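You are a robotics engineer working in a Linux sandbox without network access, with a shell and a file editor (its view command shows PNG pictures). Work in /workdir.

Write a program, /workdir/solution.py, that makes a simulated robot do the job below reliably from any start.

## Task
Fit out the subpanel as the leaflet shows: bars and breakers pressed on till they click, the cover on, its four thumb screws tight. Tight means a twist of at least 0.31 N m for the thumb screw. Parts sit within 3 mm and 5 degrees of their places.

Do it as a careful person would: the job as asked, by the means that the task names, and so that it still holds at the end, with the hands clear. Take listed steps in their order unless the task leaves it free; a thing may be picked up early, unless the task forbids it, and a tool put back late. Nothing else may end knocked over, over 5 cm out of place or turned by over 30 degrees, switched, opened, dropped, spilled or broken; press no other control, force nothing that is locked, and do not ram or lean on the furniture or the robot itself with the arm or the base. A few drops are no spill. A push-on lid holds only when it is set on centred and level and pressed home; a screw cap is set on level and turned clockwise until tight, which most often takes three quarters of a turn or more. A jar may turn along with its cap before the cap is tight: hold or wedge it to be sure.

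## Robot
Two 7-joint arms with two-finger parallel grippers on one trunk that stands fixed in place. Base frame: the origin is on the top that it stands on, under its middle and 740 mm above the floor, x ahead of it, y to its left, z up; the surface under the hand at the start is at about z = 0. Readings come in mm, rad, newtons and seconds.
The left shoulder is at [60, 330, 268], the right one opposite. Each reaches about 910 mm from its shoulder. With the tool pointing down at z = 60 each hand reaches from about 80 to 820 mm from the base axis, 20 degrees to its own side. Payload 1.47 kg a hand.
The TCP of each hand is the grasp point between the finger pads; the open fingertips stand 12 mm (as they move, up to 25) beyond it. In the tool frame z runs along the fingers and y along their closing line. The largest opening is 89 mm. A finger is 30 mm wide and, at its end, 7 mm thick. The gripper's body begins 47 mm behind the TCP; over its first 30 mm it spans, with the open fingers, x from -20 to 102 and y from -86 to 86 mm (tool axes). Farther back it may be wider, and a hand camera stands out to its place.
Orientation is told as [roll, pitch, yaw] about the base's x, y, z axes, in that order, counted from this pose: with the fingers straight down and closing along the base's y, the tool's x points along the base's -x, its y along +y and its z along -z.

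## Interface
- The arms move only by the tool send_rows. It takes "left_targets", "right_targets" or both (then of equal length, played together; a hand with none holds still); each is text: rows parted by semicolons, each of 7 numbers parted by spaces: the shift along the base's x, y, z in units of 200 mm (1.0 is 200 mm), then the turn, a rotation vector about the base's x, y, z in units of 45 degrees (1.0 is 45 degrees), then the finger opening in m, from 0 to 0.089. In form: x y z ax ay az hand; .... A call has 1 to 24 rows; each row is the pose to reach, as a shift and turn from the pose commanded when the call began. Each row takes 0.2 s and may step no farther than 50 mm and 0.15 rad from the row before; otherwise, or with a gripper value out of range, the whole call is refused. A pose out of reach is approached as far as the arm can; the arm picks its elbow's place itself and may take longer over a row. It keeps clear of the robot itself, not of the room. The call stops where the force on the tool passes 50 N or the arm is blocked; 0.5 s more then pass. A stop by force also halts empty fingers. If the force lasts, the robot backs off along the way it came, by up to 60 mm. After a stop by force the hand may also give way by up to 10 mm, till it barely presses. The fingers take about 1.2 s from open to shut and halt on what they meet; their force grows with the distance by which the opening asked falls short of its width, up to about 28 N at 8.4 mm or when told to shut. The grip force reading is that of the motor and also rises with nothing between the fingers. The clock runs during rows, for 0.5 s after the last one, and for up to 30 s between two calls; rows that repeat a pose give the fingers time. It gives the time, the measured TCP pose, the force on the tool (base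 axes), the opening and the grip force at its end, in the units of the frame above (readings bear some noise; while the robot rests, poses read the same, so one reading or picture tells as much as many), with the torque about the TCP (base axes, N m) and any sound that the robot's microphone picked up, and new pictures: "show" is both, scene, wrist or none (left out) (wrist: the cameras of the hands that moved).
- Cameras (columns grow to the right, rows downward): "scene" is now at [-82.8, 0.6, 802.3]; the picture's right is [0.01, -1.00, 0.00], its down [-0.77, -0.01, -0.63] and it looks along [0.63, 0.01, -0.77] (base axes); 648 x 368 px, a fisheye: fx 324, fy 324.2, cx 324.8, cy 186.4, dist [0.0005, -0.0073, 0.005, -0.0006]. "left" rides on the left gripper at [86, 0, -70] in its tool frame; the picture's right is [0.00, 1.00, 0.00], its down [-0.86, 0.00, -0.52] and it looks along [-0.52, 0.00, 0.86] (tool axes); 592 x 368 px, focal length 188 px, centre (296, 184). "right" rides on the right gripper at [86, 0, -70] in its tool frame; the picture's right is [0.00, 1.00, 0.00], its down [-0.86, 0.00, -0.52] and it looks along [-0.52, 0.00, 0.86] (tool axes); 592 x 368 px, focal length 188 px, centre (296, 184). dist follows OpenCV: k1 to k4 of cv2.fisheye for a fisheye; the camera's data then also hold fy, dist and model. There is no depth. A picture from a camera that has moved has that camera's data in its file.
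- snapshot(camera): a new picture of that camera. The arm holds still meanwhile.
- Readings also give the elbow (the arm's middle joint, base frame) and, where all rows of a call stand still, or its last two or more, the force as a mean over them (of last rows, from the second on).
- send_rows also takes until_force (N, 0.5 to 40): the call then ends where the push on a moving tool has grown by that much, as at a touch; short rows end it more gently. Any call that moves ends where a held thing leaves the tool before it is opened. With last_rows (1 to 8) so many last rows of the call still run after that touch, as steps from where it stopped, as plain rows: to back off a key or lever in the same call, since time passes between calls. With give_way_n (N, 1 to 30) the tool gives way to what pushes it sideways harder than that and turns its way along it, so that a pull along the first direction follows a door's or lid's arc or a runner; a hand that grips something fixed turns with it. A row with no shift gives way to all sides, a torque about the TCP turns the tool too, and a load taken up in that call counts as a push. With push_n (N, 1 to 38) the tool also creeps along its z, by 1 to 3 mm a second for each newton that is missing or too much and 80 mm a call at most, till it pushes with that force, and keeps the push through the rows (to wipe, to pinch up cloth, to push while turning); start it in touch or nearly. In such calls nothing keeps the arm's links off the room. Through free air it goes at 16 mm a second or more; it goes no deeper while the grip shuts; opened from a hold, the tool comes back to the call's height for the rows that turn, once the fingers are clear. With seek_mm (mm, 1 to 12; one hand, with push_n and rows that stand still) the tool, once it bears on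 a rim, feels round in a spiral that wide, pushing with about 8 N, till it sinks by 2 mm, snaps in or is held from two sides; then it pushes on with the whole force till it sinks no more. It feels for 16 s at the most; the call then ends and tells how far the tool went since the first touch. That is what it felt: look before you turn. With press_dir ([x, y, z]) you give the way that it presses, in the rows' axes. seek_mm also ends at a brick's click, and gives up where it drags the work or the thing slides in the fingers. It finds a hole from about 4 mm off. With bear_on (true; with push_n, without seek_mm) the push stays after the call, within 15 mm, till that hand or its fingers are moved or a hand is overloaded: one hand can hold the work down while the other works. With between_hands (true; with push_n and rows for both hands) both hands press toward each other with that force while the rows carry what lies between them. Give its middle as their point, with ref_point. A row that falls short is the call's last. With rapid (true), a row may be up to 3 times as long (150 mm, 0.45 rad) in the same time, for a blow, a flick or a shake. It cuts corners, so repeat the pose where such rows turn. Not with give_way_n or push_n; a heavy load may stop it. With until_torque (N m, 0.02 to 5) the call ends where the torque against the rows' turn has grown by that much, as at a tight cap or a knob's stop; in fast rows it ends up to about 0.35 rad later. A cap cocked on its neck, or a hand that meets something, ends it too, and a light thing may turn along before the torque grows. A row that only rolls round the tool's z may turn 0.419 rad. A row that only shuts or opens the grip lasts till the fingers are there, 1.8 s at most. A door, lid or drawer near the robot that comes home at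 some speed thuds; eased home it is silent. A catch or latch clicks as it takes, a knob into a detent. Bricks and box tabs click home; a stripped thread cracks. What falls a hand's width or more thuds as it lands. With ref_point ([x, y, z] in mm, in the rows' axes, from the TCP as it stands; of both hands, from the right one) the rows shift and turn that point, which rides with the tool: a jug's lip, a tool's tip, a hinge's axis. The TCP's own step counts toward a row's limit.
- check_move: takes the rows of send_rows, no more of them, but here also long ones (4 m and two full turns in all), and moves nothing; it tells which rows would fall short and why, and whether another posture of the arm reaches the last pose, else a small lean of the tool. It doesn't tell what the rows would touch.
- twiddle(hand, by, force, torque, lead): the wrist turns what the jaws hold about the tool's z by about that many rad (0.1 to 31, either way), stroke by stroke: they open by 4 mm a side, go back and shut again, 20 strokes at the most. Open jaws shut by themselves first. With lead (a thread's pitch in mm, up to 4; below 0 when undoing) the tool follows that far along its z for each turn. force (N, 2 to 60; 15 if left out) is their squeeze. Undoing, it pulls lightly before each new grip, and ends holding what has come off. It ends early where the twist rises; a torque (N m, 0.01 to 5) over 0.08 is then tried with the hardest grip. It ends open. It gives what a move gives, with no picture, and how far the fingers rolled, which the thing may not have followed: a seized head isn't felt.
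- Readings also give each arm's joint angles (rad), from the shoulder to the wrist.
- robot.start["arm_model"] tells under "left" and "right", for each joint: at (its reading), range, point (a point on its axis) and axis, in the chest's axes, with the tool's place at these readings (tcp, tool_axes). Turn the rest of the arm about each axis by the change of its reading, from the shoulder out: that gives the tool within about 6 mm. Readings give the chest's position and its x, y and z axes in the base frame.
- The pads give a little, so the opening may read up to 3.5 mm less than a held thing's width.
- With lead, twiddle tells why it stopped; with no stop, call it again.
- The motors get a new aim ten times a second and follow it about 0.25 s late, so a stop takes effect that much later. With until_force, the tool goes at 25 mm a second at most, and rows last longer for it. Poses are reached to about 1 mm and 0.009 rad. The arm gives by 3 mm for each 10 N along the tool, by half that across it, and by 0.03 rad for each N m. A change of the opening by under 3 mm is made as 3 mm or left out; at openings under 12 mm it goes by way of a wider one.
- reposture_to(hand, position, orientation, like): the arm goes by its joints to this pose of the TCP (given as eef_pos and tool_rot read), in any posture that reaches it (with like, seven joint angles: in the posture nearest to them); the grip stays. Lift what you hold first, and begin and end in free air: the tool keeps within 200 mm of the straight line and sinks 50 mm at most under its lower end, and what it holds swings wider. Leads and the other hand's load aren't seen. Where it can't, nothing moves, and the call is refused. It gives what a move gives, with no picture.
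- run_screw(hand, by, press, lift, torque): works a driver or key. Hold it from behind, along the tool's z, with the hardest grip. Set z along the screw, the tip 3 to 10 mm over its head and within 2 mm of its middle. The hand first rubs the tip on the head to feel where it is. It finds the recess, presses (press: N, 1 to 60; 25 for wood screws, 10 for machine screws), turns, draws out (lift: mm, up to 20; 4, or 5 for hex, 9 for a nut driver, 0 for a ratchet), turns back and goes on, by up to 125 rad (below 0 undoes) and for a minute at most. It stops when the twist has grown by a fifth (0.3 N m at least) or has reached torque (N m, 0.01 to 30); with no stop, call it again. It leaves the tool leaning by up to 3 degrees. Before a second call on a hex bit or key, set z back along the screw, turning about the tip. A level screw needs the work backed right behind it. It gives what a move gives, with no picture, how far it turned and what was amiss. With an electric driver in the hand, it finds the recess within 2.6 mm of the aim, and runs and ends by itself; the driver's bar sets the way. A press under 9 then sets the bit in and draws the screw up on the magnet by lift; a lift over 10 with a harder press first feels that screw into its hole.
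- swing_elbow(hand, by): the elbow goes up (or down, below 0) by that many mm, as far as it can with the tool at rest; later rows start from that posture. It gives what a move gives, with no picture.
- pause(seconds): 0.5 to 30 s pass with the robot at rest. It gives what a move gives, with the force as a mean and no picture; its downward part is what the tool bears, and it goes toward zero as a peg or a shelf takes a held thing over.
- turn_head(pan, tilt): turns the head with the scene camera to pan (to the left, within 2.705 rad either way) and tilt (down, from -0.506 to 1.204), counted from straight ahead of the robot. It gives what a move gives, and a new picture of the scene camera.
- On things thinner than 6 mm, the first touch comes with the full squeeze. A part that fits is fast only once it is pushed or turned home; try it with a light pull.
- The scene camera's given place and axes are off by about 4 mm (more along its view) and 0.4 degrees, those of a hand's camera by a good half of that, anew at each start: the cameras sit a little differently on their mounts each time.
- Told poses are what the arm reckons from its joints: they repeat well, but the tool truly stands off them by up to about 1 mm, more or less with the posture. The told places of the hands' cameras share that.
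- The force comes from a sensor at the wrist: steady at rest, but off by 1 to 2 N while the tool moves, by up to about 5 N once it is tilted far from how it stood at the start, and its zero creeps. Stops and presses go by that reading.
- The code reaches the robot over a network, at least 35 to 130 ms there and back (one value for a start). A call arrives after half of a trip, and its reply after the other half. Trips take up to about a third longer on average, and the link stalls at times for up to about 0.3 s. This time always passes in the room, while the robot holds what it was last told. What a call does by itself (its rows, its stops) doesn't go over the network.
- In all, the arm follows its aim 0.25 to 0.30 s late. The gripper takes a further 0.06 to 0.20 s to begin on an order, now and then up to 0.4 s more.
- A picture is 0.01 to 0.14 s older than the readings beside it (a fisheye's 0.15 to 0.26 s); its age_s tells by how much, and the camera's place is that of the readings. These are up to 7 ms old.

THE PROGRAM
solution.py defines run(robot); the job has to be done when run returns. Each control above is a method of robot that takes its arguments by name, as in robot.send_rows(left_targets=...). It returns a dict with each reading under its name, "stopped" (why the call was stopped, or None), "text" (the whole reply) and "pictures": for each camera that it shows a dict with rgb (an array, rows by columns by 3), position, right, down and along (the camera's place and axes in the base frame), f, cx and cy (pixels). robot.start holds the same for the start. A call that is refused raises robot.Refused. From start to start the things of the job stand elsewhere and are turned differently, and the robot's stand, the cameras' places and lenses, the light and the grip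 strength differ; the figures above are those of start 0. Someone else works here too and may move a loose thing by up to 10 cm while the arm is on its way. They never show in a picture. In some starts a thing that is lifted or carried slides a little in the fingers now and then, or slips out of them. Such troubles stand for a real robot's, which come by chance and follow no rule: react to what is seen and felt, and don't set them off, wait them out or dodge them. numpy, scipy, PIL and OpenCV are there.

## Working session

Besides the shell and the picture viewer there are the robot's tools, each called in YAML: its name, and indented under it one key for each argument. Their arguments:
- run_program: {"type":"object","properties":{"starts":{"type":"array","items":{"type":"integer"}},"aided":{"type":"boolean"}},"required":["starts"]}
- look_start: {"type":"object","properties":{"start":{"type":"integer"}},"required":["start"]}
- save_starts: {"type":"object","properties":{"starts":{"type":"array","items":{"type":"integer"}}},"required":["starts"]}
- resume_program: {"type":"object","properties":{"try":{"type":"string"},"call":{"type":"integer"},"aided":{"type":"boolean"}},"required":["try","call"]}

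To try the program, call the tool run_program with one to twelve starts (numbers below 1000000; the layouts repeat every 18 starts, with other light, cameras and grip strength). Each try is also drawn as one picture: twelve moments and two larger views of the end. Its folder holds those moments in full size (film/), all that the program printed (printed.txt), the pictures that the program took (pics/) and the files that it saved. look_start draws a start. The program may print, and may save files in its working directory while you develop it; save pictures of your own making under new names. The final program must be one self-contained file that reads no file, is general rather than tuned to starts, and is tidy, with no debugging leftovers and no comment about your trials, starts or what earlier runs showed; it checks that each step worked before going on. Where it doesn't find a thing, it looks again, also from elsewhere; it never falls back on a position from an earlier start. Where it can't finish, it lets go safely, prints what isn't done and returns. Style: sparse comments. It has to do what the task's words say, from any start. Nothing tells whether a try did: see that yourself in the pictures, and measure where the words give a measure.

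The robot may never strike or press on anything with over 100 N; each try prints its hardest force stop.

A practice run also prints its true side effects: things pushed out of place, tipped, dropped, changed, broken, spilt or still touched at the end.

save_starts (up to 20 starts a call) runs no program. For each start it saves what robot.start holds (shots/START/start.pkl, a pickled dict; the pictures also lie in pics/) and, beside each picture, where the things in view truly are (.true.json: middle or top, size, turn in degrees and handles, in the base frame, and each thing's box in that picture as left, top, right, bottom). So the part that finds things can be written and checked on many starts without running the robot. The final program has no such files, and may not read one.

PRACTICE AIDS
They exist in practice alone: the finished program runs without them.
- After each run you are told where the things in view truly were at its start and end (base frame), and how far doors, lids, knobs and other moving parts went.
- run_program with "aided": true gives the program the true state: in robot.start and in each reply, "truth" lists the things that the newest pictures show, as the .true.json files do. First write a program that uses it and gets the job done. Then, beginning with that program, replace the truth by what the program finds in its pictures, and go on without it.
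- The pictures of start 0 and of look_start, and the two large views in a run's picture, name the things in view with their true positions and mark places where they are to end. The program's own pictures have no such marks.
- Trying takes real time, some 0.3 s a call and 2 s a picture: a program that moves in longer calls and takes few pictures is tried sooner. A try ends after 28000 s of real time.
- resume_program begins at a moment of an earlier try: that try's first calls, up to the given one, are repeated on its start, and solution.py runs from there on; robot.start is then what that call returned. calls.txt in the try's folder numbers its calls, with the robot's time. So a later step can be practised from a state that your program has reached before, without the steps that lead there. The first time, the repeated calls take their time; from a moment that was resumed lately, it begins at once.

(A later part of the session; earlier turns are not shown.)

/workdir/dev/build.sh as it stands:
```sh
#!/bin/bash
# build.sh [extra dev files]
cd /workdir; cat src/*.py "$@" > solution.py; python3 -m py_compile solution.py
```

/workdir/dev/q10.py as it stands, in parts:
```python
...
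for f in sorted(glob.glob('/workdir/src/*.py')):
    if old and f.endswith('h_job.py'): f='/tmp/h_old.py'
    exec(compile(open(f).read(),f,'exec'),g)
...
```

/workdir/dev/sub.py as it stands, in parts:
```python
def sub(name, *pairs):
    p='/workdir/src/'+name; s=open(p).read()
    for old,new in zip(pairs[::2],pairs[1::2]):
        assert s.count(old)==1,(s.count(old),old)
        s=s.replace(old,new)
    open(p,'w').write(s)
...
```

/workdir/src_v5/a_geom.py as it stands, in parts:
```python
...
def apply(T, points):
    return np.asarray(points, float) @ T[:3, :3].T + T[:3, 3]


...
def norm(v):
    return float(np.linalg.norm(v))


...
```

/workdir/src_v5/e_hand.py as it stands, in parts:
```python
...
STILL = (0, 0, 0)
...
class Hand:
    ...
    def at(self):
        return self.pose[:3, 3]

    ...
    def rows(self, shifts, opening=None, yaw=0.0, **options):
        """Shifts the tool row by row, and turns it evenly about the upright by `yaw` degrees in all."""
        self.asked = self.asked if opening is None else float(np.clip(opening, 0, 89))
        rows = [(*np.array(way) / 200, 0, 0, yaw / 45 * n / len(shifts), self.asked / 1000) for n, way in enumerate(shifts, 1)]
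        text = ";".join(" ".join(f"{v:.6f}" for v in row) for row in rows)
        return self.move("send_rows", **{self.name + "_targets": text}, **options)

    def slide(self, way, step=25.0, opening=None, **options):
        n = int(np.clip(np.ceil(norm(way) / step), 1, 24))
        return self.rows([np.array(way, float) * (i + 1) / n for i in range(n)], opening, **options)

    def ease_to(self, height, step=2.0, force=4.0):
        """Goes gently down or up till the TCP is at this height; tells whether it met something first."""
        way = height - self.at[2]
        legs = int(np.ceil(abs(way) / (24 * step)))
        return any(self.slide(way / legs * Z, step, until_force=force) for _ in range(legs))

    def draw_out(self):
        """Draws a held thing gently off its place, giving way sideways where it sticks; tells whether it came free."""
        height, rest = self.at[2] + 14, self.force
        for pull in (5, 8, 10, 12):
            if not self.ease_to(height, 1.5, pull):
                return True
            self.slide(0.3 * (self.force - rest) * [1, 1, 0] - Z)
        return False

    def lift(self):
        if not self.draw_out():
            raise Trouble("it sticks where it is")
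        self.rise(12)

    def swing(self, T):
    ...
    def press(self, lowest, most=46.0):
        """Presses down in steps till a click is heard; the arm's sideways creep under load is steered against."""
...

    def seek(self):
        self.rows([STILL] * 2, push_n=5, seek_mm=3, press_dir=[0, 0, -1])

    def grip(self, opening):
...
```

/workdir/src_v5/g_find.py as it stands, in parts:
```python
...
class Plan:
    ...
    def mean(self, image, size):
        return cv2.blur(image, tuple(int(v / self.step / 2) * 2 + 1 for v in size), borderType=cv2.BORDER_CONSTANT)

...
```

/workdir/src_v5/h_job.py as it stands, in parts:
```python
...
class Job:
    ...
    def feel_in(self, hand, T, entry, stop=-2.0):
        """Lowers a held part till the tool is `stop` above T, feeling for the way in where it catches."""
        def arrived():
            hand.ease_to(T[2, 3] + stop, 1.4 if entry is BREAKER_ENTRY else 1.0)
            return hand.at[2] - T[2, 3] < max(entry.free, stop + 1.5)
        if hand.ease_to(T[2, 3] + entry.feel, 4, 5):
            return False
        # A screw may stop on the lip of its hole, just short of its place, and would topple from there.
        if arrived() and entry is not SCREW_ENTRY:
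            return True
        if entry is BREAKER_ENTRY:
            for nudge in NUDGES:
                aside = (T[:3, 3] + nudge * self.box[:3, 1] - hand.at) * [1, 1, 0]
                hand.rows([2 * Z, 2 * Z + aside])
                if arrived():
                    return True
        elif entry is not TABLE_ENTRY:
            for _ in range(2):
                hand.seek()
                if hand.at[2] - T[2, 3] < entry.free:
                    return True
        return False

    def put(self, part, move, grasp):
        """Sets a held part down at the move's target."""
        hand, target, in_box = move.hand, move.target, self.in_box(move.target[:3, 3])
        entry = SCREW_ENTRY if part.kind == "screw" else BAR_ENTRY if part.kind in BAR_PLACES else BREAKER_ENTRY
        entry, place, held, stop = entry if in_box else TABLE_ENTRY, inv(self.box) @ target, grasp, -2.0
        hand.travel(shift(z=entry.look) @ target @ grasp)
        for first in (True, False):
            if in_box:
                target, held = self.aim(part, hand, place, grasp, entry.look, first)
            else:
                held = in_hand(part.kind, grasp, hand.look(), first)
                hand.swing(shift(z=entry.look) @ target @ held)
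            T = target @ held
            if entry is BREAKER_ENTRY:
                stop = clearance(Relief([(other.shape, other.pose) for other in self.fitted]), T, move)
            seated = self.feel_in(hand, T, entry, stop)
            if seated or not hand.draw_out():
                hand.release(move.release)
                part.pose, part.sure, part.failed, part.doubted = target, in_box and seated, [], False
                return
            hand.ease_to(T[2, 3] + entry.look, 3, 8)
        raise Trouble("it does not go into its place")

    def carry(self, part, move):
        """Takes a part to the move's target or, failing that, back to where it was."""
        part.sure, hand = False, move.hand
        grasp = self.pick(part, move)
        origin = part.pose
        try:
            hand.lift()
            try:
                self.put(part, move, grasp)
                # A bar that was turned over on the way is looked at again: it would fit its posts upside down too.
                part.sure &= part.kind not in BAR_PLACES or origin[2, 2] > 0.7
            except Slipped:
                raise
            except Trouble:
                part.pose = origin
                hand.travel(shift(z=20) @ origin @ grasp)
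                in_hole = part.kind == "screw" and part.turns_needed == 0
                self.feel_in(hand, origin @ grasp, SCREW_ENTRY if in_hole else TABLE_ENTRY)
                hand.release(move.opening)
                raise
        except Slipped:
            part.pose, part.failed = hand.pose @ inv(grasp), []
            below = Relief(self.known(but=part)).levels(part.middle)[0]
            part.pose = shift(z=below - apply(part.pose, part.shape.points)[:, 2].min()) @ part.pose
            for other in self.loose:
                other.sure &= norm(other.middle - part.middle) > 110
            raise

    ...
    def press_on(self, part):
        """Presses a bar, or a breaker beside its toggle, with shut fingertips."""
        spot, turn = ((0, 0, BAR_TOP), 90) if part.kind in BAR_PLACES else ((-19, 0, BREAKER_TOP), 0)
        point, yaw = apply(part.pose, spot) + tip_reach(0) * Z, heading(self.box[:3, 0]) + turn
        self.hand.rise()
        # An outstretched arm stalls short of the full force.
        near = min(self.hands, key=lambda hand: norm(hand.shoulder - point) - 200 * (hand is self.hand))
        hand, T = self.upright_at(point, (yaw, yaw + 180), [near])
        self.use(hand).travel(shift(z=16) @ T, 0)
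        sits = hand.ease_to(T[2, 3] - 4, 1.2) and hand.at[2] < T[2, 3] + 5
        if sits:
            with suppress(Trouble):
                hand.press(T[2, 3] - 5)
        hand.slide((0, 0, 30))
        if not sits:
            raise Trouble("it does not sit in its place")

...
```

```bash
cd /workdir && cat > /tmp/e1.py <<'EOF'
import sys; sys.path.insert(0,'dev')
from sub import sub
sub('e_hand.py',
'''    def draw_out(self):
        """Draws a held thing gently off its place, giving way sideways where it sticks; tells whether it came free."""
''','''    def draw_out(self, threaded=False):
        """Draws a held thing gently off its place, giving way or unscrewing where it sticks; tells whether it came free."""
''',
'''            self.slide(0.3 * (self.force - rest) * [1, 1, 0] - Z)
        return False

    def lift(self):
        if not self.draw_out():
''','''            self.slide(0.3 * (self.force - rest) * [1, 1, 0] - Z)
            if threaded:
                self.rows([STILL] * 3, yaw=12, ref_point=list(apply(self.pose, self.load).mean(0) - self.at))
        return False

    def lift(self, threaded=False):
        if not self.draw_out(threaded):
''',
'''    def seek(self):
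        self.rows([STILL] * 2, push_n=5, seek_mm=3, press_dir=[0, 0, -1])
''','''    def seek(self, width):
        """Feels round for the way in under a light push, and then eases off what load is left from the side."""
        rest = self.force
        self.rows([STILL] * 2, push_n=5, seek_mm=width, press_dir=[0, 0, -1])
        load = (self.force - rest) * [1, 1, 0]
        if norm(load) > 3:
            self.slide(0.2 * load)
''')
sub('h_job.py',
'''                hand.seek()
''','''                hand.seek(1.5 if hand.at[2] - T[2, 3] < 1.2 else 3)
''',
'''            if seated or not hand.draw_out():
''','''            if seated or not hand.draw_out(part.kind == "screw"):
''',
'''            hand.lift()
            try:
                self.put(''','''            hand.lift(part.kind == "screw")
            try:
                self.put(''',
'''hand.ease_to(T[2, 3] - 4, 1.2) and''','''hand.ease_to(T[2, 3] - 7, 1.2) and''',
'''                hand.press(T[2, 3] - 5)''','''                hand.press(T[2, 3] - 6)''')
EOF
cat dev/sub.py; python3 /tmp/e1.py && diff -r src_v5 src | grep -c '^[<>]'; sed -n 1,60p src/c_models.py
```

```text
def sub(name, *pairs):
    p='/workdir/src/'+name; s=open(p).read()
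    for old,new in zip(pairs[::2],pairs[1::2]):
        assert s.count(old)==1,(s.count(old),old)
        s=s.replace(old,new)
    open(p,'w').write(s)
def between(name,a,b,new):
    p='/workdir/src/'+name; s=open(p).read()
    i=s.index(a); j=len(s) if b is None else s.index(b,i)
    open(p,'w').write(s[:i]+new+s[j:])
29


# ---------------------------------------------------------------- the kit

BOARD_TOP = 18.0
BOARD_HALF = np.array([163.0, 128.0])
BOARD_HOLES = [(90.0, y) for y in (-90.0, -30.0, 30.0, 90.0)]
BOX_TOP = 55.4
BOX_HALF = np.array([100.0, 165.0])
SCREW_HOLES = [(83.0, -148.0), (-83.0, -148.0), (83.0, 148.0), (-83.0, 148.0)]
SLOT_PITCH = 25.4
SLOT_FLOOR = 12.4
BREAKER_SEAT = 14.2
BAR_SEAT = 29.6
BAR_TOP = 12.1
SCREW_REST = 51.0
BAR_PLACES = {"silver": (-72.0, 45.0), "copper": (74.0, -45.0)}
BREAKER_TOP = 55.6
SHANK = 11.0
COVER_THICK = 2.5
HANDLE = np.array([61.5, 45.5, 35.0])

# The leaflet's steps 3 to 5: colour and slot number (the double breaker spans slots 1 and 2).
BREAKER_STEPS = [("white", 7), ("white", 4), ("green", 1.5),
                 ("red", 3), ("red", 5), ("red", 9),
                 ("blue", 6), ("blue", 8), ("blue", 10)]


def dark_outline(shape, first):
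    """Marks the edges from row `first` on as the outline of something dark."""
    rows = shape.rows[first:]
    rows[:, 12:15] = -unit(rows[:, 6:9] + rows[:, 9:12])
    rows[:, 15] = 0


def box_shape(rim):
    s = Shape(4)
    s.block((-97, -162, 0), (97, 162, 4.4), edges="")
    for x, y in SCREW_HOLES:
        s.hole(x, y, BOX_TOP, 2.75, weight=2)
        a, b = np.sign([x, y])
        s.block(*np.sort([(69 * a, 134 * b, 4), (97 * a, 162 * b, BOX_TOP)], 0), edges="")
        if rim:
            s.line((69 * a, 134 * b, BOX_TOP), (69 * a, 160 * b, BOX_TOP))
            s.line((69 * a, 134 * b, BOX_TOP), (95 * a, 134 * b, BOX_TOP))
    for a in (1, -1):
        s.block(*np.sort([(97 * a, -162, 0), (99.7 * a, 162, BOX_TOP)], 0), edges="")
        s.block(*np.sort([(-97, 162 * a, 0), (97, 164.6 * a, BOX_TOP)], 0), edges="")
        if rim:
            s.line((99.7 * a, -160, BOX_TOP), (99.7 * a, 160, BOX_TOP), a * X, Z, sharp=False, weight=0.3)
            s.line((-95, 164.6 * a, BOX_TOP), (95, 164.6 * a, BOX_TOP), a * Y, Z, sharp=False, weight=0.3)
    first = len(s.rows)
    for (x, y), end in itertools.product(BAR_PLACES.values(), (-36, 36)):
        s.rod(x, y + end, 6.7, 4.4, BAR_SEAT)
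    s.block((-40.7, -130.7, 4.4), (40.7, 130.7, SLOT_FLOOR), edges="foot", weight=0.5)
    for a in (1, -1):
        s.block(*np.sort([(38.5 * a, -130.7, SLOT_FLOOR), (40.7 * a, 130.7, 20)], 0), edges="")
        s.line((40.7 * a, -130, 20), (40.7 * a, 130, 20), a * X, Z, weight=0.5)
        s.line((-38, 130.7 * a, SLOT_FLOOR), (38, 130.7 * a, SLOT_FLOOR), a * Y, Z, weight=0.5)
    dark_outline(s, first)
```

```bash
cd /workdir && dev/build.sh && rm -rf src_v6 && cp -r src src_v6 && md5sum solution.py
```

```text
bfaeed3fd55abd143824e516916c0e37  solution.py
```

run_program:
  starts: [1012,1013,1014,1015,1016,1017,1018,1019,1020,1021,1022,1023]
  aided: false

```text
start 1012: the program ran to its end; ended at 2740 s after 1098 calls; force stops 0; side effects: none; picture: runs/045_start1012/film.png
truly, at the start (base frame, mm): dead front cover middle [465.0, -386.0, 38.0], turned -175.0 degrees; double breaker middle [403.0, 393.0, 51.0], turned 90.0 degrees; plug-on breaker middle [518.0, 197.0, 51.0], turned 90.0 degrees; plug-on breaker middle [518.0, 413.0, 51.0], turned 90.0 degrees; plug-on breaker middle [403.0, 197.0, 51.0], turned 90.0 degrees; plug-on breaker middle [518.0, 251.0, 51.0], turned 90.0 degrees; plug-on breaker middle [403.0, 260.0, 51.0], turned 90.0 degrees; plug-on breaker middle [518.0, 359.0, 51.0], turned 90.0 degrees; plug-on breaker middle [518.0, 305.0, 51.0], turned 90.0 degrees; plug-on breaker middle [403.0, 323.0, 51.0], turned 90.0 degrees; neutral bar middle [654.0, 430.0, 24.0], turned -102.0 degrees; ground bar middle [655.0, 241.0, 24.0], turned 90.0 degrees; thumb screw middle [598.0, 159.0, 12.0], turned 180.0 degrees; thumb screw middle [603.0, 275.0, 21.0], turned 90.0 degrees; thumb screw middle [689.0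, 313.0, 14.0], turned -11.0 degrees; thumb screw middle [603.0, 395.0, 21.0], turned 90.0 degrees
truly, at the end (base frame, mm): dead front cover middle [497.0, -57.0, 74.0], turned -90.0 degrees; double breaker middle [497.0, -159.0, 47.0], turned 90.0 degrees; plug-on breaker middle [497.0, -121.0, 47.0], turned 90.0 degrees; plug-on breaker middle [497.0, -95.0, 47.0], turned 90.0 degrees; plug-on breaker middle [497.0, -70.0, 47.0], turned 90.0 degrees; plug-on breaker middle [497.0, -44.0, 47.0], turned 91.0 degrees; plug-on breaker middle [497.0, -19.0, 47.0], turned 90.0 degrees; plug-on breaker middle [496.0, 57.0, 47.0], turned 90.0 degrees; plug-on breaker middle [497.0, 32.0, 47.0], turned 90.0 degrees; plug-on breaker middle [497.0, 6.0, 47.0], turned 91.0 degrees; thumb screw middle [413.0, 90.0, 62.0], turned 155.0 degrees; thumb screw middle [581.0, -205.0, 62.0], turned -76.0 degrees; thumb screw middle [415.0, -206.0, 62.0], turned 112.0 degrees; thumb screw middle [579.0, 91.0, 62.0], turned -76.0 degrees; cover rest middle [485.0, -338.0, 10.0], turned 97.0 degrees; breaker board middle [513.0, 305.0, 9.0], turned 90.0 degrees
done: finding the box and the parts
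done: silver bar
done: copper bar
done: white breaker in slot 7
done: white breaker in slot 4
done: green breaker in slot 1
done: red breaker in slot 3
done: red breaker in slot 5
done: red breaker in slot 9
done: blue breaker in slot 6
done: blue breaker in slot 8
done: blue breaker in slot 10
done: cover
done: thumb screw 1
done: thumb screw 2
done: thumb screw 3
done: thumb screw 4
done: all breakers latched

start 1013: the program ran to its end; ended at 2110 s after 808 calls; force stops 0; side effects: none; picture: runs/045_start1013/film.png
truly, at the start (base frame, mm): dead front cover middle [509.0, -512.0, 38.0], turned 118.0 degrees; double breaker middle [403.0, 293.0, 51.0], turned 90.0 degrees; plug-on breaker middle [518.0, 97.0, 51.0], turned 90.0 degrees; plug-on breaker middle [518.0, 313.0, 51.0], turned 90.0 degrees; plug-on breaker middle [403.0, 97.0, 51.0], turned 90.0 degrees; plug-on breaker middle [518.0, 151.0, 51.0], turned 90.0 degrees; plug-on breaker middle [403.0, 160.0, 51.0], turned 90.0 degrees; plug-on breaker middle [518.0, 259.0, 51.0], turned 90.0 degrees; plug-on breaker middle [518.0, 205.0, 51.0], turned 90.0 degrees; plug-on breaker middle [403.0, 223.0, 51.0], turned 90.0 degrees; neutral bar middle [655.0, 269.0, 24.0], turned 90.0 degrees; ground bar middle [674.0, 161.0, 24.0], turned -57.0 degrees; thumb screw middle [603.0, 115.0, 21.0], turned 90.0 degrees; thumb screw middle [600.0, 62.0, 12.0], turned -1.0 degrees; thumb screw middle [603.0, 235.0, 21.0], turned 90.0 degrees; thumb screw middle [603.0, 391.0, 14.0], turned -54.0 degrees
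truly, at the end (base frame, mm): dead front cover middle [498.0, -119.0, 74.0], turned 90.0 degrees; double breaker middle [497.0, -221.0, 47.0], turned 90.0 degrees; plug-on breaker middle [497.0, -183.0, 47.0], turned 90.0 degrees; plug-on breaker middle [497.0, -157.0, 47.0], turned 90.0 degrees; plug-on breaker middle [497.0, -132.0, 47.0], turned 90.0 degrees; plug-on breaker middle [498.0, -107.0, 47.0], turned 90.0 degrees; plug-on breaker middle [498.0, -81.0, 47.0], turned 90.0 degrees; plug-on breaker middle [498.0, -5.0, 47.0], turned 90.0 degrees; plug-on breaker middle [498.0, -30.0, 47.0], turned 90.0 degrees; plug-on breaker middle [498.0, -56.0, 47.0], turned 90.0 degrees; thumb screw middle [414.0, -267.0, 62.0], turned -9.0 degrees; thumb screw middle [580.0, -268.0, 62.0], turned 164.0 degrees; thumb screw middle [581.0, 28.0, 62.0], turned 7.0 degrees; thumb screw middle [415.0, 29.0, 62.0], turned 0.0 degrees; cover rest middle [503.0, -436.0, 10.0], turned 87.0 degrees; breaker board middle [513.0, 205.0, 9.0], turned 90.0 degrees
done: finding the box and the parts
done: silver bar
done: copper bar
done: white breaker in slot 7
done: white breaker in slot 4
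done: green breaker in slot 1
done: red breaker in slot 3
done: red breaker in slot 5
done: red breaker in slot 9
done: blue breaker in slot 6
done: blue breaker in slot 8
done: blue breaker in slot 10
done: cover
done: thumb screw 1
done: thumb screw 2
done: thumb screw 3
done: thumb screw 4
done: all breakers latched

start 1014: the program ran to its end; ended at 1887 s after 740 calls; force stops 0; side effects: none; picture: runs/045_start1014/film.png
truly, at the start (base frame, mm): dead front cover middle [442.0, -540.0, 33.0], turned 93.0 degrees; double breaker middle [371.0, 288.0, 51.0], turned 99.0 degrees; plug-on breaker middle [517.0, 113.0, 51.0], turned 99.0 degrees; plug-on breaker middle [482.0, 326.0, 51.0], turned 99.0 degrees; plug-on breaker middle [404.0, 95.0, 51.0], turned 99.0 degrees; plug-on breaker middle [508.0, 167.0, 51.0], turned 99.0 degrees; plug-on breaker middle [393.0, 157.0, 51.0], turned 99.0 degrees; plug-on breaker middle [490.0, 273.0, 51.0], turned 99.0 degrees; plug-on breaker middle [499.0, 220.0, 51.0], turned 99.0 degrees; plug-on breaker middle [383.0, 219.0, 51.0], turned 99.0 degrees; neutral bar middle [624.0, 305.0, 24.0], turned 99.0 degrees; ground bar middle [645.0, 179.0, 24.0], turned 99.0 degrees; thumb screw middle [598.0, 145.0, 21.0], turned 99.0 degrees; thumb screw middle [588.0, 204.0, 21.0], turned 99.0 degrees; thumb screw middle [578.0, 263.0, 21.0], turned 99.0 degrees; thumb screw middle [568.0, 323.0, 21.0], turned 99.0 degrees
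truly, at the end (base frame, mm): dead front cover middle [499.0, -118.0, 74.0], turned 90.0 degrees; double breaker middle [498.0, -220.0, 47.0], turned 90.0 degrees; plug-on breaker middle [499.0, -132.0, 47.0], turned 90.0 degrees; plug-on breaker middle [498.0, -157.0, 47.0], turned 90.0 degrees; plug-on breaker middle [498.0, -182.0, 47.0], turned 90.0 degrees; plug-on breaker middle [499.0, -106.0, 47.0], turned 90.0 degrees; plug-on breaker middle [499.0, -81.0, 47.0], turned 90.0 degrees; plug-on breaker middle [499.0, -5.0, 47.0], turned 90.0 degrees; plug-on breaker middle [499.0, -30.0, 47.0], turned 90.0 degrees; plug-on breaker middle [499.0, -55.0, 47.0], turned 90.0 degrees; thumb screw middle [581.0, -267.0, 62.0], turned -60.0 degrees; thumb screw middle [415.0, -267.0, 62.0], turned 156.0 degrees; thumb screw middle [582.0, 29.0, 62.0], turned 168.0 degrees; thumb screw middle [416.0, 29.0, 62.0], turned 65.0 degrees; cover rest middle [445.0, -441.0, 10.0], turned 90.0 degrees; breaker board middle [494.0, 219.0, 9.0], turned 99.0 degrees
done: finding the box and the parts
done: silver bar
done: copper bar
done: white breaker in slot 7
done: white breaker in slot 4
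done: green breaker in slot 1
done: red breaker in slot 3
done: red breaker in slot 5
done: red breaker in slot 9
done: blue breaker in slot 6
done: blue breaker in slot 8
done: blue breaker in slot 10
done: cover
done: thumb screw 1
done: thumb screw 2
done: thumb screw 3
done: thumb screw 4
done: all breakers latched

start 1015: the program ran to its end; ended at 1815 s after 681 calls; force stops 0; side effects: none; picture: runs/045_start1015/film.png
truly, at the start (base frame, mm): dead front cover middle [385.0, -485.0, 38.0], turned -154.0 degrees; double breaker middle [362.0, 344.0, 51.0], turned 99.0 degrees; plug-on breaker middle [505.0, 168.0, 51.0], turned 99.0 degrees; plug-on breaker middle [472.0, 381.0, 51.0], turned 99.0 degrees; plug-on breaker middle [392.0, 150.0, 51.0], turned 99.0 degrees; plug-on breaker middle [497.0, 221.0, 51.0], turned 99.0 degrees; plug-on breaker middle [382.0, 212.0, 51.0], turned 99.0 degrees; plug-on breaker middle [481.0, 328.0, 51.0], turned 99.0 degrees; plug-on breaker middle [489.0, 274.0, 51.0], turned 99.0 degrees; plug-on breaker middle [372.0, 274.0, 51.0], turned 99.0 degrees; neutral bar middle [636.0, 339.0, 24.0], turned -97.0 degrees; ground bar middle [634.0, 232.0, 24.0], turned 99.0 degrees; thumb screw middle [689.0, 119.0, 14.0], turned 166.0 degrees; thumb screw middle [577.0, 258.0, 21.0], turned 99.0 degrees; thumb screw middle [568.0, 317.0, 21.0], turned 99.0 degrees; thumb screw middle [559.0, 376.0, 21.0], turned 99.0 degrees
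truly, at the end (base frame, mm): dead front cover middle [498.0, -70.0, 74.0], turned -90.0 degrees; double breaker middle [498.0, -172.0, 47.0], turned 90.0 degrees; plug-on breaker middle [498.0, -133.0, 47.0], turned 90.0 degrees; plug-on breaker middle [498.0, -108.0, 47.0], turned 90.0 degrees; plug-on breaker middle [498.0, -83.0, 47.0], turned 90.0 degrees; plug-on breaker middle [498.0, -57.0, 47.0], turned 90.0 degrees; plug-on breaker middle [498.0, -32.0, 47.0], turned 90.0 degrees; plug-on breaker middle [498.0, 44.0, 47.0], turned 90.0 degrees; plug-on breaker middle [498.0, 19.0, 47.0], turned 90.0 degrees; plug-on breaker middle [498.0, -6.0, 47.0], turned 90.0 degrees; thumb screw middle [581.0, -218.0, 62.0], turned 79.0 degrees; thumb screw middle [415.0, -218.0, 62.0], turned 66.0 degrees; thumb screw middle [581.0, 78.0, 62.0], turned -66.0 degrees; thumb screw middle [415.0, 78.0, 62.0], turned -94.0 degrees; cover rest middle [420.0, -407.0, 10.0], turned 99.0 degrees; breaker board middle [484.0, 274.0, 9.0], turned 99.0 degrees
done: finding the box and the parts
done: silver bar
done: copper bar
done: white breaker in slot 7
done: white breaker in slot 4
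done: green breaker in slot 1
done: red breaker in slot 3
done: red breaker in slot 5
done: red breaker in slot 9
done: blue breaker in slot 6
done: blue breaker in slot 8
done: blue breaker in slot 10
done: cover
done: thumb screw 1
done: thumb screw 2
done: thumb screw 3
done: thumb screw 4
done: all breakers latched

start 1016: the program ran to its end; ended at 1822 s after 703 calls; force stops 0; side effects: none; picture: runs/045_start1016/film.png
truly, at the start (base frame, mm): dead front cover middle [440.0, -460.0, 38.0], turned 7.0 degrees; double breaker middle [365.0, 290.0, 51.0], turned 90.0 degrees; plug-on breaker middle [481.0, 94.0, 51.0], turned 90.0 degrees; plug-on breaker middle [480.0, 310.0, 51.0], turned 90.0 degrees; plug-on breaker middle [366.0, 94.0, 51.0], turned 90.0 degrees; plug-on breaker middle [481.0, 148.0, 51.0], turned 90.0 degrees; plug-on breaker middle [366.0, 157.0, 51.0], turned 90.0 degrees; plug-on breaker middle [481.0, 256.0, 51.0], turned 90.0 degrees; plug-on breaker middle [481.0, 202.0, 51.0], turned 90.0 degrees; plug-on breaker middle [366.0, 220.0, 51.0], turned 90.0 degrees; neutral bar middle [617.0, 266.0, 24.0], turned 90.0 degrees; ground bar middle [618.0, 138.0, 24.0], turned 90.0 degrees; thumb screw middle [566.0, 112.0, 21.0], turned 90.0 degrees; thumb screw middle [566.0, 172.0, 21.0], turned 90.0 degrees; thumb screw middle [566.0, 232.0, 21.0], turned 90.0 degrees; thumb screw middle [565.0, 292.0, 21.0], turned 90.0 degrees
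truly, at the end (base frame, mm): dead front cover middle [496.0, -120.0, 74.0], turned 91.0 degrees; double breaker middle [497.0, -221.0, 47.0], turned 90.0 degrees; plug-on breaker middle [497.0, -183.0, 47.0], turned 90.0 degrees; plug-on breaker middle [497.0, -158.0, 47.0], turned 90.0 degrees; plug-on breaker middle [496.0, -132.0, 47.0], turned 90.0 degrees; plug-on breaker middle [496.0, -107.0, 47.0], turned 91.0 degrees; plug-on breaker middle [496.0, -82.0, 47.0], turned 90.0 degrees; plug-on breaker middle [495.0, -5.0, 47.0], turned 90.0 degrees; plug-on breaker middle [496.0, -31.0, 47.0], turned 90.0 degrees; plug-on breaker middle [496.0, -56.0, 47.0], turned 90.0 degrees; thumb screw middle [580.0, -267.0, 62.0], turned -80.0 degrees; thumb screw middle [414.0, -268.0, 62.0], turned -20.0 degrees; thumb screw middle [578.0, 29.0, 62.0], turned 75.0 degrees; thumb screw middle [412.0, 28.0, 62.0], turned -69.0 degrees; cover rest middle [469.0, -461.0, 10.0], turned 98.0 degrees; breaker board middle [476.0, 202.0, 9.0], turned 90.0 degrees
done: finding the box and the parts
done: silver bar
done: copper bar
done: white breaker in slot 7
done: white breaker in slot 4
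done: green breaker in slot 1
done: red breaker in slot 3
done: red breaker in slot 5
done: red breaker in slot 9
done: blue breaker in slot 6
done: blue breaker in slot 8
done: blue breaker in slot 10
done: cover
done: thumb screw 1
done: thumb screw 2
done: thumb screw 3
done: thumb screw 4
done: all breakers latched

start 1017: the program ran to its end; ended at 1906 s after 732 calls; force stops 0; side effects: none; picture: runs/045_start1017/film.png
truly, at the start (base frame, mm): dead front cover middle [523.0, -439.0, 38.0], turned 17.0 degrees; double breaker middle [403.0, 393.0, 51.0], turned 90.0 degrees; plug-on breaker middle [518.0, 197.0, 51.0], turned 90.0 degrees; plug-on breaker middle [518.0, 413.0, 51.0], turned 90.0 degrees; plug-on breaker middle [403.0, 197.0, 51.0], turned 90.0 degrees; plug-on breaker middle [518.0, 251.0, 51.0], turned 90.0 degrees; plug-on breaker middle [403.0, 260.0, 51.0], turned 90.0 degrees; plug-on breaker middle [518.0, 359.0, 51.0], turned 90.0 degrees; plug-on breaker middle [518.0, 305.0, 51.0], turned 90.0 degrees; plug-on breaker middle [403.0, 323.0, 51.0], turned 90.0 degrees; neutral bar middle [655.0, 369.0, 24.0], turned 90.0 degrees; ground bar middle [655.0, 241.0, 24.0], turned 90.0 degrees; thumb screw middle [603.0, 215.0, 21.0], turned 90.0 degrees; thumb screw middle [603.0, 275.0, 21.0], turned 90.0 degrees; thumb screw middle [674.0, 495.0, 14.0], turned -76.0 degrees; thumb screw middle [603.0, 395.0, 21.0], turned 90.0 degrees
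truly, at the end (base frame, mm): dead front cover middle [497.0, -21.0, 74.0], turned 90.0 degrees; double breaker middle [498.0, -122.0, 47.0], turned 90.0 degrees; plug-on breaker middle [498.0, -84.0, 47.0], turned 90.0 degrees; plug-on breaker middle [498.0, -58.0, 47.0], turned 90.0 degrees; plug-on breaker middle [498.0, -33.0, 47.0], turned 90.0 degrees; plug-on breaker middle [498.0, -7.0, 47.0], turned 90.0 degrees; plug-on breaker middle [498.0, 18.0, 47.0], turned 90.0 degrees; plug-on breaker middle [498.0, 94.0, 47.0], turned 90.0 degrees; plug-on breaker middle [498.0, 69.0, 47.0], turned 90.0 degrees; plug-on breaker middle [498.0, 43.0, 47.0], turned 90.0 degrees; thumb screw middle [581.0, -168.0, 62.0], turned -80.0 degrees; thumb screw middle [415.0, -168.0, 62.0], turned 69.0 degrees; thumb screw middle [415.0, 128.0, 62.0], turned 21.0 degrees; thumb screw middle [581.0, 128.0, 62.0], turned -81.0 degrees; cover rest middle [532.0, -361.0, 10.0], turned 88.0 degrees; breaker board middle [513.0, 305.0, 9.0], turned 90.0 degrees
done: finding the box and the parts
done: silver bar
done: copper bar
done: white breaker in slot 7
done: white breaker in slot 4
done: green breaker in slot 1
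done: red breaker in slot 3
done: red breaker in slot 5
red: it slipped out of the fingers; trying again
done: red breaker in slot 9
done: blue breaker in slot 6
done: blue breaker in slot 8
done: blue breaker in slot 10
done: cover
done: thumb screw 1
done: thumb screw 2
done: thumb screw 3
done: thumb screw 4
done: all breakers latched

start 1018: the program ran to its end; ended at 2160 s after 829 calls; force stops 0; side effects: none; picture: runs/045_start1018/film.png
truly, at the start (base frame, mm): dead front cover middle [546.0, -510.0, 34.0], turned 103.0 degrees; double breaker middle [403.0, 293.0, 51.0], turned 90.0 degrees; plug-on breaker middle [518.0, 97.0, 51.0], turned 90.0 degrees; plug-on breaker middle [518.0, 313.0, 51.0], turned 90.0 degrees; plug-on breaker middle [403.0, 97.0, 51.0], turned 90.0 degrees; plug-on breaker middle [518.0, 151.0, 51.0], turned 90.0 degrees; plug-on breaker middle [403.0, 160.0, 51.0], turned 90.0 degrees; plug-on breaker middle [518.0, 259.0, 51.0], turned 90.0 degrees; plug-on breaker middle [518.0, 205.0, 51.0], turned 90.0 degrees; plug-on breaker middle [403.0, 223.0, 51.0], turned 90.0 degrees; neutral bar middle [655.0, 269.0, 24.0], turned 90.0 degrees; ground bar middle [688.0, 118.0, 6.0], turned -92.0 degrees; thumb screw middle [601.0, 374.0, 14.0], turned -165.0 degrees; thumb screw middle [603.0, 175.0, 21.0], turned 90.0 degrees; thumb screw middle [603.0, 235.0, 21.0], turned 90.0 degrees; thumb screw middle [603.0, 295.0, 21.0], turned 90.0 degrees
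truly, at the end (base frame, mm): dead front cover middle [496.0, -119.0, 74.0], turned 91.0 degrees; double breaker middle [498.0, -221.0, 47.0], turned 90.0 degrees; plug-on breaker middle [497.0, -183.0, 47.0], turned 90.0 degrees; plug-on breaker middle [497.0, -157.0, 47.0], turned 90.0 degrees; plug-on breaker middle [497.0, -132.0, 47.0], turned 90.0 degrees; plug-on breaker middle [497.0, -107.0, 47.0], turned 90.0 degrees; plug-on breaker middle [496.0, -81.0, 47.0], turned 90.0 degrees; plug-on breaker middle [496.0, -5.0, 47.0], turned 91.0 degrees; plug-on breaker middle [496.0, -30.0, 47.0], turned 91.0 degrees; plug-on breaker middle [496.0, -56.0, 47.0], turned 90.0 degrees; thumb screw middle [412.0, 28.0, 62.0], turned 73.0 degrees; thumb screw middle [581.0, -267.0, 62.0], turned -81.0 degrees; thumb screw middle [415.0, -268.0, 62.0], turned 112.0 degrees; thumb screw middle [578.0, 29.0, 62.0], turned -122.0 degrees; cover rest middle [506.0, -447.0, 10.0], turned 101.0 degrees; breaker board middle [495.0, 206.0, 9.0], turned 90.0 degrees
done: finding the box and the parts
done: silver bar
done: copper bar
white: it slipped out of the fingers; trying again
done: white breaker in slot 7
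done: white breaker in slot 4
done: green breaker in slot 1
done: red breaker in slot 3
done: red breaker in slot 5
done: red breaker in slot 9
done: blue breaker in slot 6
done: blue breaker in slot 8
done: blue breaker in slot 10
done: cover
done: thumb screw 1
done: thumb screw 2
done: thumb screw 3
done: thumb screw 4
done: all breakers latched

start 1019: the program ran to its end; ended at 1977 s after 800 calls; force stops 0; side effects: none; picture: runs/045_start1019/film.png
truly, at the start (base frame, mm): dead front cover middle [424.0, -394.0, 38.0], turned -171.0 degrees; double breaker middle [403.0, 393.0, 51.0], turned 90.0 degrees; plug-on breaker middle [518.0, 197.0, 51.0], turned 90.0 degrees; plug-on breaker middle [518.0, 413.0, 51.0], turned 90.0 degrees; plug-on breaker middle [403.0, 197.0, 51.0], turned 90.0 degrees; plug-on breaker middle [518.0, 251.0, 51.0], turned 90.0 degrees; plug-on breaker middle [403.0, 260.0, 51.0], turned 90.0 degrees; plug-on breaker middle [518.0, 359.0, 51.0], turned 90.0 degrees; plug-on breaker middle [518.0, 305.0, 51.0], turned 90.0 degrees; plug-on breaker middle [403.0, 323.0, 51.0], turned 90.0 degrees; neutral bar middle [655.0, 369.0, 24.0], turned 90.0 degrees; ground bar middle [655.0, 241.0, 24.0], turned 90.0 degrees; thumb screw middle [617.0, 143.0, 14.0], turned 165.0 degrees; thumb screw middle [587.0, 446.0, 9.0], turned 108.0 degrees; thumb screw middle [603.0, 396.0, 21.0], turned -20.0 degrees; thumb screw middle [690.0, 418.0, 14.0], turned -5.0 degrees
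truly, at the end (base frame, mm): dead front cover middle [496.0, -19.0, 74.0], turned -89.0 degrees; double breaker middle [498.0, -119.0, 47.0], turned 91.0 degrees; plug-on breaker middle [498.0, -81.0, 47.0], turned 91.0 degrees; plug-on breaker middle [498.0, -56.0, 47.0], turned 91.0 degrees; plug-on breaker middle [497.0, -31.0, 47.0], turned 91.0 degrees; plug-on breaker middle [497.0, -5.0, 47.0], turned 91.0 degrees; plug-on breaker middle [497.0, 20.0, 47.0], turned 91.0 degrees; plug-on breaker middle [496.0, 96.0, 47.0], turned 91.0 degrees; plug-on breaker middle [496.0, 71.0, 47.0], turned 91.0 degrees; plug-on breaker middle [496.0, 46.0, 47.0], turned 91.0 degrees; thumb screw middle [582.0, -165.0, 62.0], turned -88.0 degrees; thumb screw middle [412.0, 129.0, 62.0], turned -168.0 degrees; thumb screw middle [416.0, -167.0, 62.0], turned -75.0 degrees; thumb screw middle [578.0, 131.0, 62.0], turned -175.0 degrees; cover rest middle [446.0, -356.0, 10.0], turned 84.0 degrees; breaker board middle [513.0, 305.0, 9.0], turned 90.0 degrees
done: finding the box and the parts
done: silver bar
done: copper bar
done: white breaker in slot 7
done: white breaker in slot 4
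green: it slipped out of the fingers; trying again
done: green breaker in slot 1
red: it slipped out of the fingers; trying again
done: red breaker in slot 3
done: red breaker in slot 5
done: red breaker in slot 9
done: blue breaker in slot 6
done: blue breaker in slot 8
done: blue breaker in slot 10
done: cover
done: thumb screw 1
done: thumb screw 2
done: thumb screw 3
done: thumb screw 4
done: all breakers latched

start 1020: the program ran to its end; ended at 1814 s after 712 calls; force stops 0; side effects: none; picture: runs/045_start1020/film.png
truly, at the start (base frame, mm): dead front cover middle [518.0, -424.0, 37.0], turned -61.0 degrees; double breaker middle [394.0, 384.0, 51.0], turned 90.0 degrees; plug-on breaker middle [509.0, 188.0, 51.0], turned 90.0 degrees; plug-on breaker middle [509.0, 404.0, 51.0], turned 90.0 degrees; plug-on breaker middle [394.0, 188.0, 51.0], turned 90.0 degrees; plug-on breaker middle [509.0, 242.0, 51.0], turned 90.0 degrees; plug-on breaker middle [394.0, 251.0, 51.0], turned 90.0 degrees; plug-on breaker middle [509.0, 350.0, 51.0], turned 90.0 degrees; plug-on breaker middle [509.0, 296.0, 51.0], turned 90.0 degrees; plug-on breaker middle [394.0, 314.0, 51.0], turned 90.0 degrees; neutral bar middle [658.0, 388.0, 24.0], turned 86.0 degrees; ground bar middle [650.0, 161.0, 22.0], turned 81.0 degrees; thumb screw middle [594.0, 206.0, 21.0], turned 90.0 degrees; thumb screw middle [594.0, 266.0, 21.0], turned 90.0 degrees; thumb screw middle [594.0, 326.0, 21.0], turned 90.0 degrees; thumb screw middle [567.0, 502.0, 12.0], turned 138.0 degrees
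truly, at the end (base frame, mm): dead front cover middle [497.0, -21.0, 74.0], turned -90.0 degrees; double breaker middle [497.0, -122.0, 47.0], turned 90.0 degrees; plug-on breaker middle [497.0, -84.0, 47.0], turned 90.0 degrees; plug-on breaker middle [497.0, -58.0, 47.0], turned 90.0 degrees; plug-on breaker middle [497.0, -33.0, 47.0], turned 90.0 degrees; plug-on breaker middle [497.0, -8.0, 47.0], turned 90.0 degrees; plug-on breaker middle [497.0, 18.0, 47.0], turned 90.0 degrees; plug-on breaker middle [497.0, 94.0, 47.0], turned 90.0 degrees; plug-on breaker middle [497.0, 69.0, 47.0], turned 90.0 degrees; plug-on breaker middle [497.0, 43.0, 47.0], turned 90.0 degrees; thumb screw middle [580.0, -168.0, 62.0], turned -73.0 degrees; thumb screw middle [414.0, -168.0, 62.0], turned 67.0 degrees; thumb screw middle [581.0, 128.0, 62.0], turned -77.0 degrees; thumb screw middle [415.0, 128.0, 62.0], turned -48.0 degrees; cover rest middle [493.0, -346.0, 10.0], turned 105.0 degrees; breaker board middle [504.0, 296.0, 9.0], turned 90.0 degrees
done: finding the box and the parts
done: silver bar
done: copper bar
done: white breaker in slot 7
done: white breaker in slot 4
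green: it slipped out of the fingers; trying again
done: green breaker in slot 1
done: red breaker in slot 3
done: red breaker in slot 5
done: red breaker in slot 9
done: blue breaker in slot 6
done: blue breaker in slot 8
done: blue breaker in slot 10
done: cover
done: thumb screw 1
done: thumb screw 2
done: thumb screw 3
done: thumb screw 4
done: all breakers latched

start 1021: the program ran to its end; ended at 1843 s after 701 calls; force stops 0; side effects: none; picture: runs/045_start1021/film.png
truly, at the start (base frame, mm): dead front cover middle [534.0, -291.0, 38.0], turned 42.0 degrees; double breaker middle [375.0, 486.0, 51.0], turned 100.0 degrees; plug-on breaker middle [523.0, 313.0, 51.0], turned 100.0 degrees; plug-on breaker middle [485.0, 526.0, 51.0], turned 100.0 degrees; plug-on breaker middle [410.0, 293.0, 51.0], turned 100.0 degrees; plug-on breaker middle [513.0, 366.0, 51.0], turned 100.0 degrees; plug-on breaker middle [399.0, 355.0, 51.0], turned 100.0 degrees; plug-on breaker middle [494.0, 472.0, 51.0], turned 100.0 degrees; plug-on breaker middle [504.0, 419.0, 51.0], turned 100.0 degrees; plug-on breaker middle [388.0, 417.0, 51.0], turned 100.0 degrees; neutral bar middle [622.0, 491.0, 24.0], turned -97.0 degrees; ground bar middle [665.0, 319.0, 24.0], turned 99.0 degrees; thumb screw middle [603.0, 346.0, 21.0], turned 100.0 degrees; thumb screw middle [593.0, 405.0, 21.0], turned 100.0 degrees; thumb screw middle [582.0, 464.0, 21.0], turned 100.0 degrees; thumb screw middle [572.0, 523.0, 21.0], turned 100.0 degrees
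truly, at the end (base frame, mm): dead front cover middle [497.0, 82.0, 74.0], turned 90.0 degrees; double breaker middle [496.0, -21.0, 47.0], turned 90.0 degrees; plug-on breaker middle [496.0, 68.0, 47.0], turned 90.0 degrees; plug-on breaker middle [496.0, 43.0, 47.0], turned 90.0 degrees; plug-on breaker middle [496.0, 17.0, 47.0], turned 90.0 degrees; plug-on breaker middle [497.0, 94.0, 47.0], turned 90.0 degrees; plug-on breaker middle [497.0, 119.0, 47.0], turned 90.0 degrees; plug-on breaker middle [497.0, 195.0, 47.0], turned 90.0 degrees; plug-on breaker middle [497.0, 170.0, 47.0], turned 90.0 degrees; plug-on breaker middle [497.0, 144.0, 47.0], turned 90.0 degrees; thumb screw middle [579.0, -68.0, 62.0], turned 21.0 degrees; thumb screw middle [413.0, -67.0, 62.0], turned -145.0 degrees; thumb screw middle [580.0, 228.0, 62.0], turned 82.0 degrees; thumb screw middle [414.0, 229.0, 62.0], turned -58.0 degrees; breaker board middle [499.0, 418.0, 9.0], turned 100.0 degrees; cover rest middle [522.0, -233.0, 10.0], turned 94.0 degrees
done: finding the box and the parts
done: silver bar
done: copper bar
done: white breaker in slot 7
done: white breaker in slot 4
done: green breaker in slot 1
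done: red breaker in slot 3
done: red breaker in slot 5
done: red breaker in slot 9
done: blue breaker in slot 6
done: blue breaker in slot 8
done: blue breaker in slot 10
done: cover
done: thumb screw 1
done: thumb screw 2
done: thumb screw 3
done: thumb screw 4
done: all breakers latched

start 1022: the program ran to its end; ended at 1980 s after 766 calls; force stops 0; side effects: none; picture: runs/045_start1022/film.png
truly, at the start (base frame, mm): dead front cover middle [429.0, -469.0, 38.0], turned 17.0 degrees; double breaker middle [403.0, 343.0, 51.0], turned 90.0 degrees; plug-on breaker middle [518.0, 147.0, 51.0], turned 90.0 degrees; plug-on breaker middle [518.0, 363.0, 51.0], turned 90.0 degrees; plug-on breaker middle [403.0, 147.0, 51.0], turned 90.0 degrees; plug-on breaker middle [518.0, 201.0, 51.0], turned 90.0 degrees; plug-on breaker middle [403.0, 210.0, 51.0], turned 90.0 degrees; plug-on breaker middle [518.0, 309.0, 51.0], turned 90.0 degrees; plug-on breaker middle [518.0, 255.0, 51.0], turned 90.0 degrees; plug-on breaker middle [403.0, 273.0, 51.0], turned 90.0 degrees; neutral bar middle [709.0, 373.0, 6.0], turned -95.0 degrees; ground bar middle [642.0, 265.0, 24.0], turned -82.0 degrees; thumb screw middle [603.0, 165.0, 21.0], turned 90.0 degrees; thumb screw middle [603.0, 225.0, 21.0], turned 90.0 degrees; thumb screw middle [603.0, 285.0, 21.0], turned 90.0 degrees; thumb screw middle [599.0, 396.0, 14.0], turned -161.0 degrees
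truly, at the end (base frame, mm): dead front cover middle [499.0, -70.0, 74.0], turned 90.0 degrees; double breaker middle [498.0, -172.0, 47.0], turned 90.0 degrees; plug-on breaker middle [498.0, -133.0, 47.0], turned 90.0 degrees; plug-on breaker middle [498.0, -108.0, 47.0], turned 90.0 degrees; plug-on breaker middle [498.0, -83.0, 47.0], turned 90.0 degrees; plug-on breaker middle [498.0, -57.0, 47.0], turned 90.0 degrees; plug-on breaker middle [498.0, -32.0, 47.0], turned 90.0 degrees; plug-on breaker middle [498.0, 44.0, 47.0], turned 90.0 degrees; plug-on breaker middle [498.0, 19.0, 47.0], turned 90.0 degrees; plug-on breaker middle [498.0, -6.0, 47.0], turned 90.0 degrees; thumb screw middle [581.0, -218.0, 62.0], turned 71.0 degrees; thumb screw middle [415.0, -218.0, 62.0], turned -87.0 degrees; thumb screw middle [581.0, 78.0, 62.0], turned -73.0 degrees; thumb screw middle [415.0, 78.0, 62.0], turned 28.0 degrees; cover rest middle [455.0, -402.0, 10.0], turned 90.0 degrees; breaker board middle [488.0, 255.0, 9.0], turned 90.0 degrees
done: finding the box and the parts
done: silver bar
done: copper bar
done: white breaker in slot 7
done: white breaker in slot 4
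done: green breaker in slot 1
done: red breaker in slot 3
done: red breaker in slot 5
done: red breaker in slot 9
done: blue breaker in slot 6
done: blue breaker in slot 8
done: blue breaker in slot 10
done: cover
done: thumb screw 1
done: thumb screw 2
done: thumb screw 3
done: thumb screw 4
done: all breakers latched

start 1023: the program ran to its end; ended at 1975 s after 746 calls; force stops 0; side effects: none; picture: runs/045_start1023/film.png
truly, at the start (base frame, mm): dead front cover middle [472.0, -466.0, 38.0], turned -174.0 degrees; double breaker middle [390.0, 285.0, 51.0], turned 89.0 degrees; plug-on breaker middle [500.0, 87.0, 51.0], turned 89.0 degrees; plug-on breaker middle [505.0, 303.0, 51.0], turned 89.0 degrees; plug-on breaker middle [385.0, 89.0, 51.0], turned 89.0 degrees; plug-on breaker middle [502.0, 141.0, 51.0], turned 89.0 degrees; plug-on breaker middle [387.0, 152.0, 51.0], turned 89.0 degrees; plug-on breaker middle [504.0, 249.0, 51.0], turned 89.0 degrees; plug-on breaker middle [503.0, 195.0, 51.0], turned 89.0 degrees; plug-on breaker middle [388.0, 215.0, 51.0], turned 89.0 degrees; neutral bar middle [650.0, 330.0, 21.0], turned -91.0 degrees; ground bar middle [654.0, 78.0, 24.0], turned 52.0 degrees; thumb screw middle [592.0, 375.0, 12.0], turned -2.0 degrees; thumb screw middle [452.0, 345.0, 14.0], turned 0.0 degrees; thumb screw middle [588.0, 223.0, 21.0], turned 89.0 degrees; thumb screw middle [590.0, 283.0, 21.0], turned 89.0 degrees
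truly, at the end (base frame, mm): dead front cover middle [498.0, -119.0, 74.0], turned -90.0 degrees; double breaker middle [498.0, -221.0, 47.0], turned 90.0 degrees; plug-on breaker middle [498.0, -183.0, 47.0], turned 90.0 degrees; plug-on breaker middle [498.0, -157.0, 47.0], turned 90.0 degrees; plug-on breaker middle [498.0, -132.0, 47.0], turned 90.0 degrees; plug-on breaker middle [498.0, -107.0, 47.0], turned 90.0 degrees; plug-on breaker middle [498.0, -81.0, 47.0], turned 90.0 degrees; plug-on breaker middle [498.0, -5.0, 47.0], turned 90.0 degrees; plug-on breaker middle [498.0, -30.0, 47.0], turned 90.0 degrees; plug-on breaker middle [498.0, -56.0, 47.0], turned 90.0 degrees; thumb screw middle [415.0, 29.0, 62.0], turned 102.0 degrees; thumb screw middle [581.0, 29.0, 62.0], turned -170.0 degrees; thumb screw middle [581.0, -267.0, 62.0], turned -76.0 degrees; thumb screw middle [415.0, -267.0, 62.0], turned -7.0 degrees; cover rest middle [472.0, -466.0, 10.0], turned 96.0 degrees; breaker board middle [498.0, 195.0, 9.0], turned 89.0 degrees
done: finding the box and the parts
done: silver bar
done: copper bar
done: white breaker in slot 7
done: white breaker in slot 4
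done: green breaker in slot 1
done: red breaker in slot 3
done: red breaker in slot 5
done: red breaker in slot 9
done: blue breaker in slot 6
done: blue breaker in slot 8
done: blue breaker in slot 10
done: cover
done: thumb screw 1
done: thumb screw 2
done: thumb screw 3
done: thumb screw 4
done: all breakers latched
```

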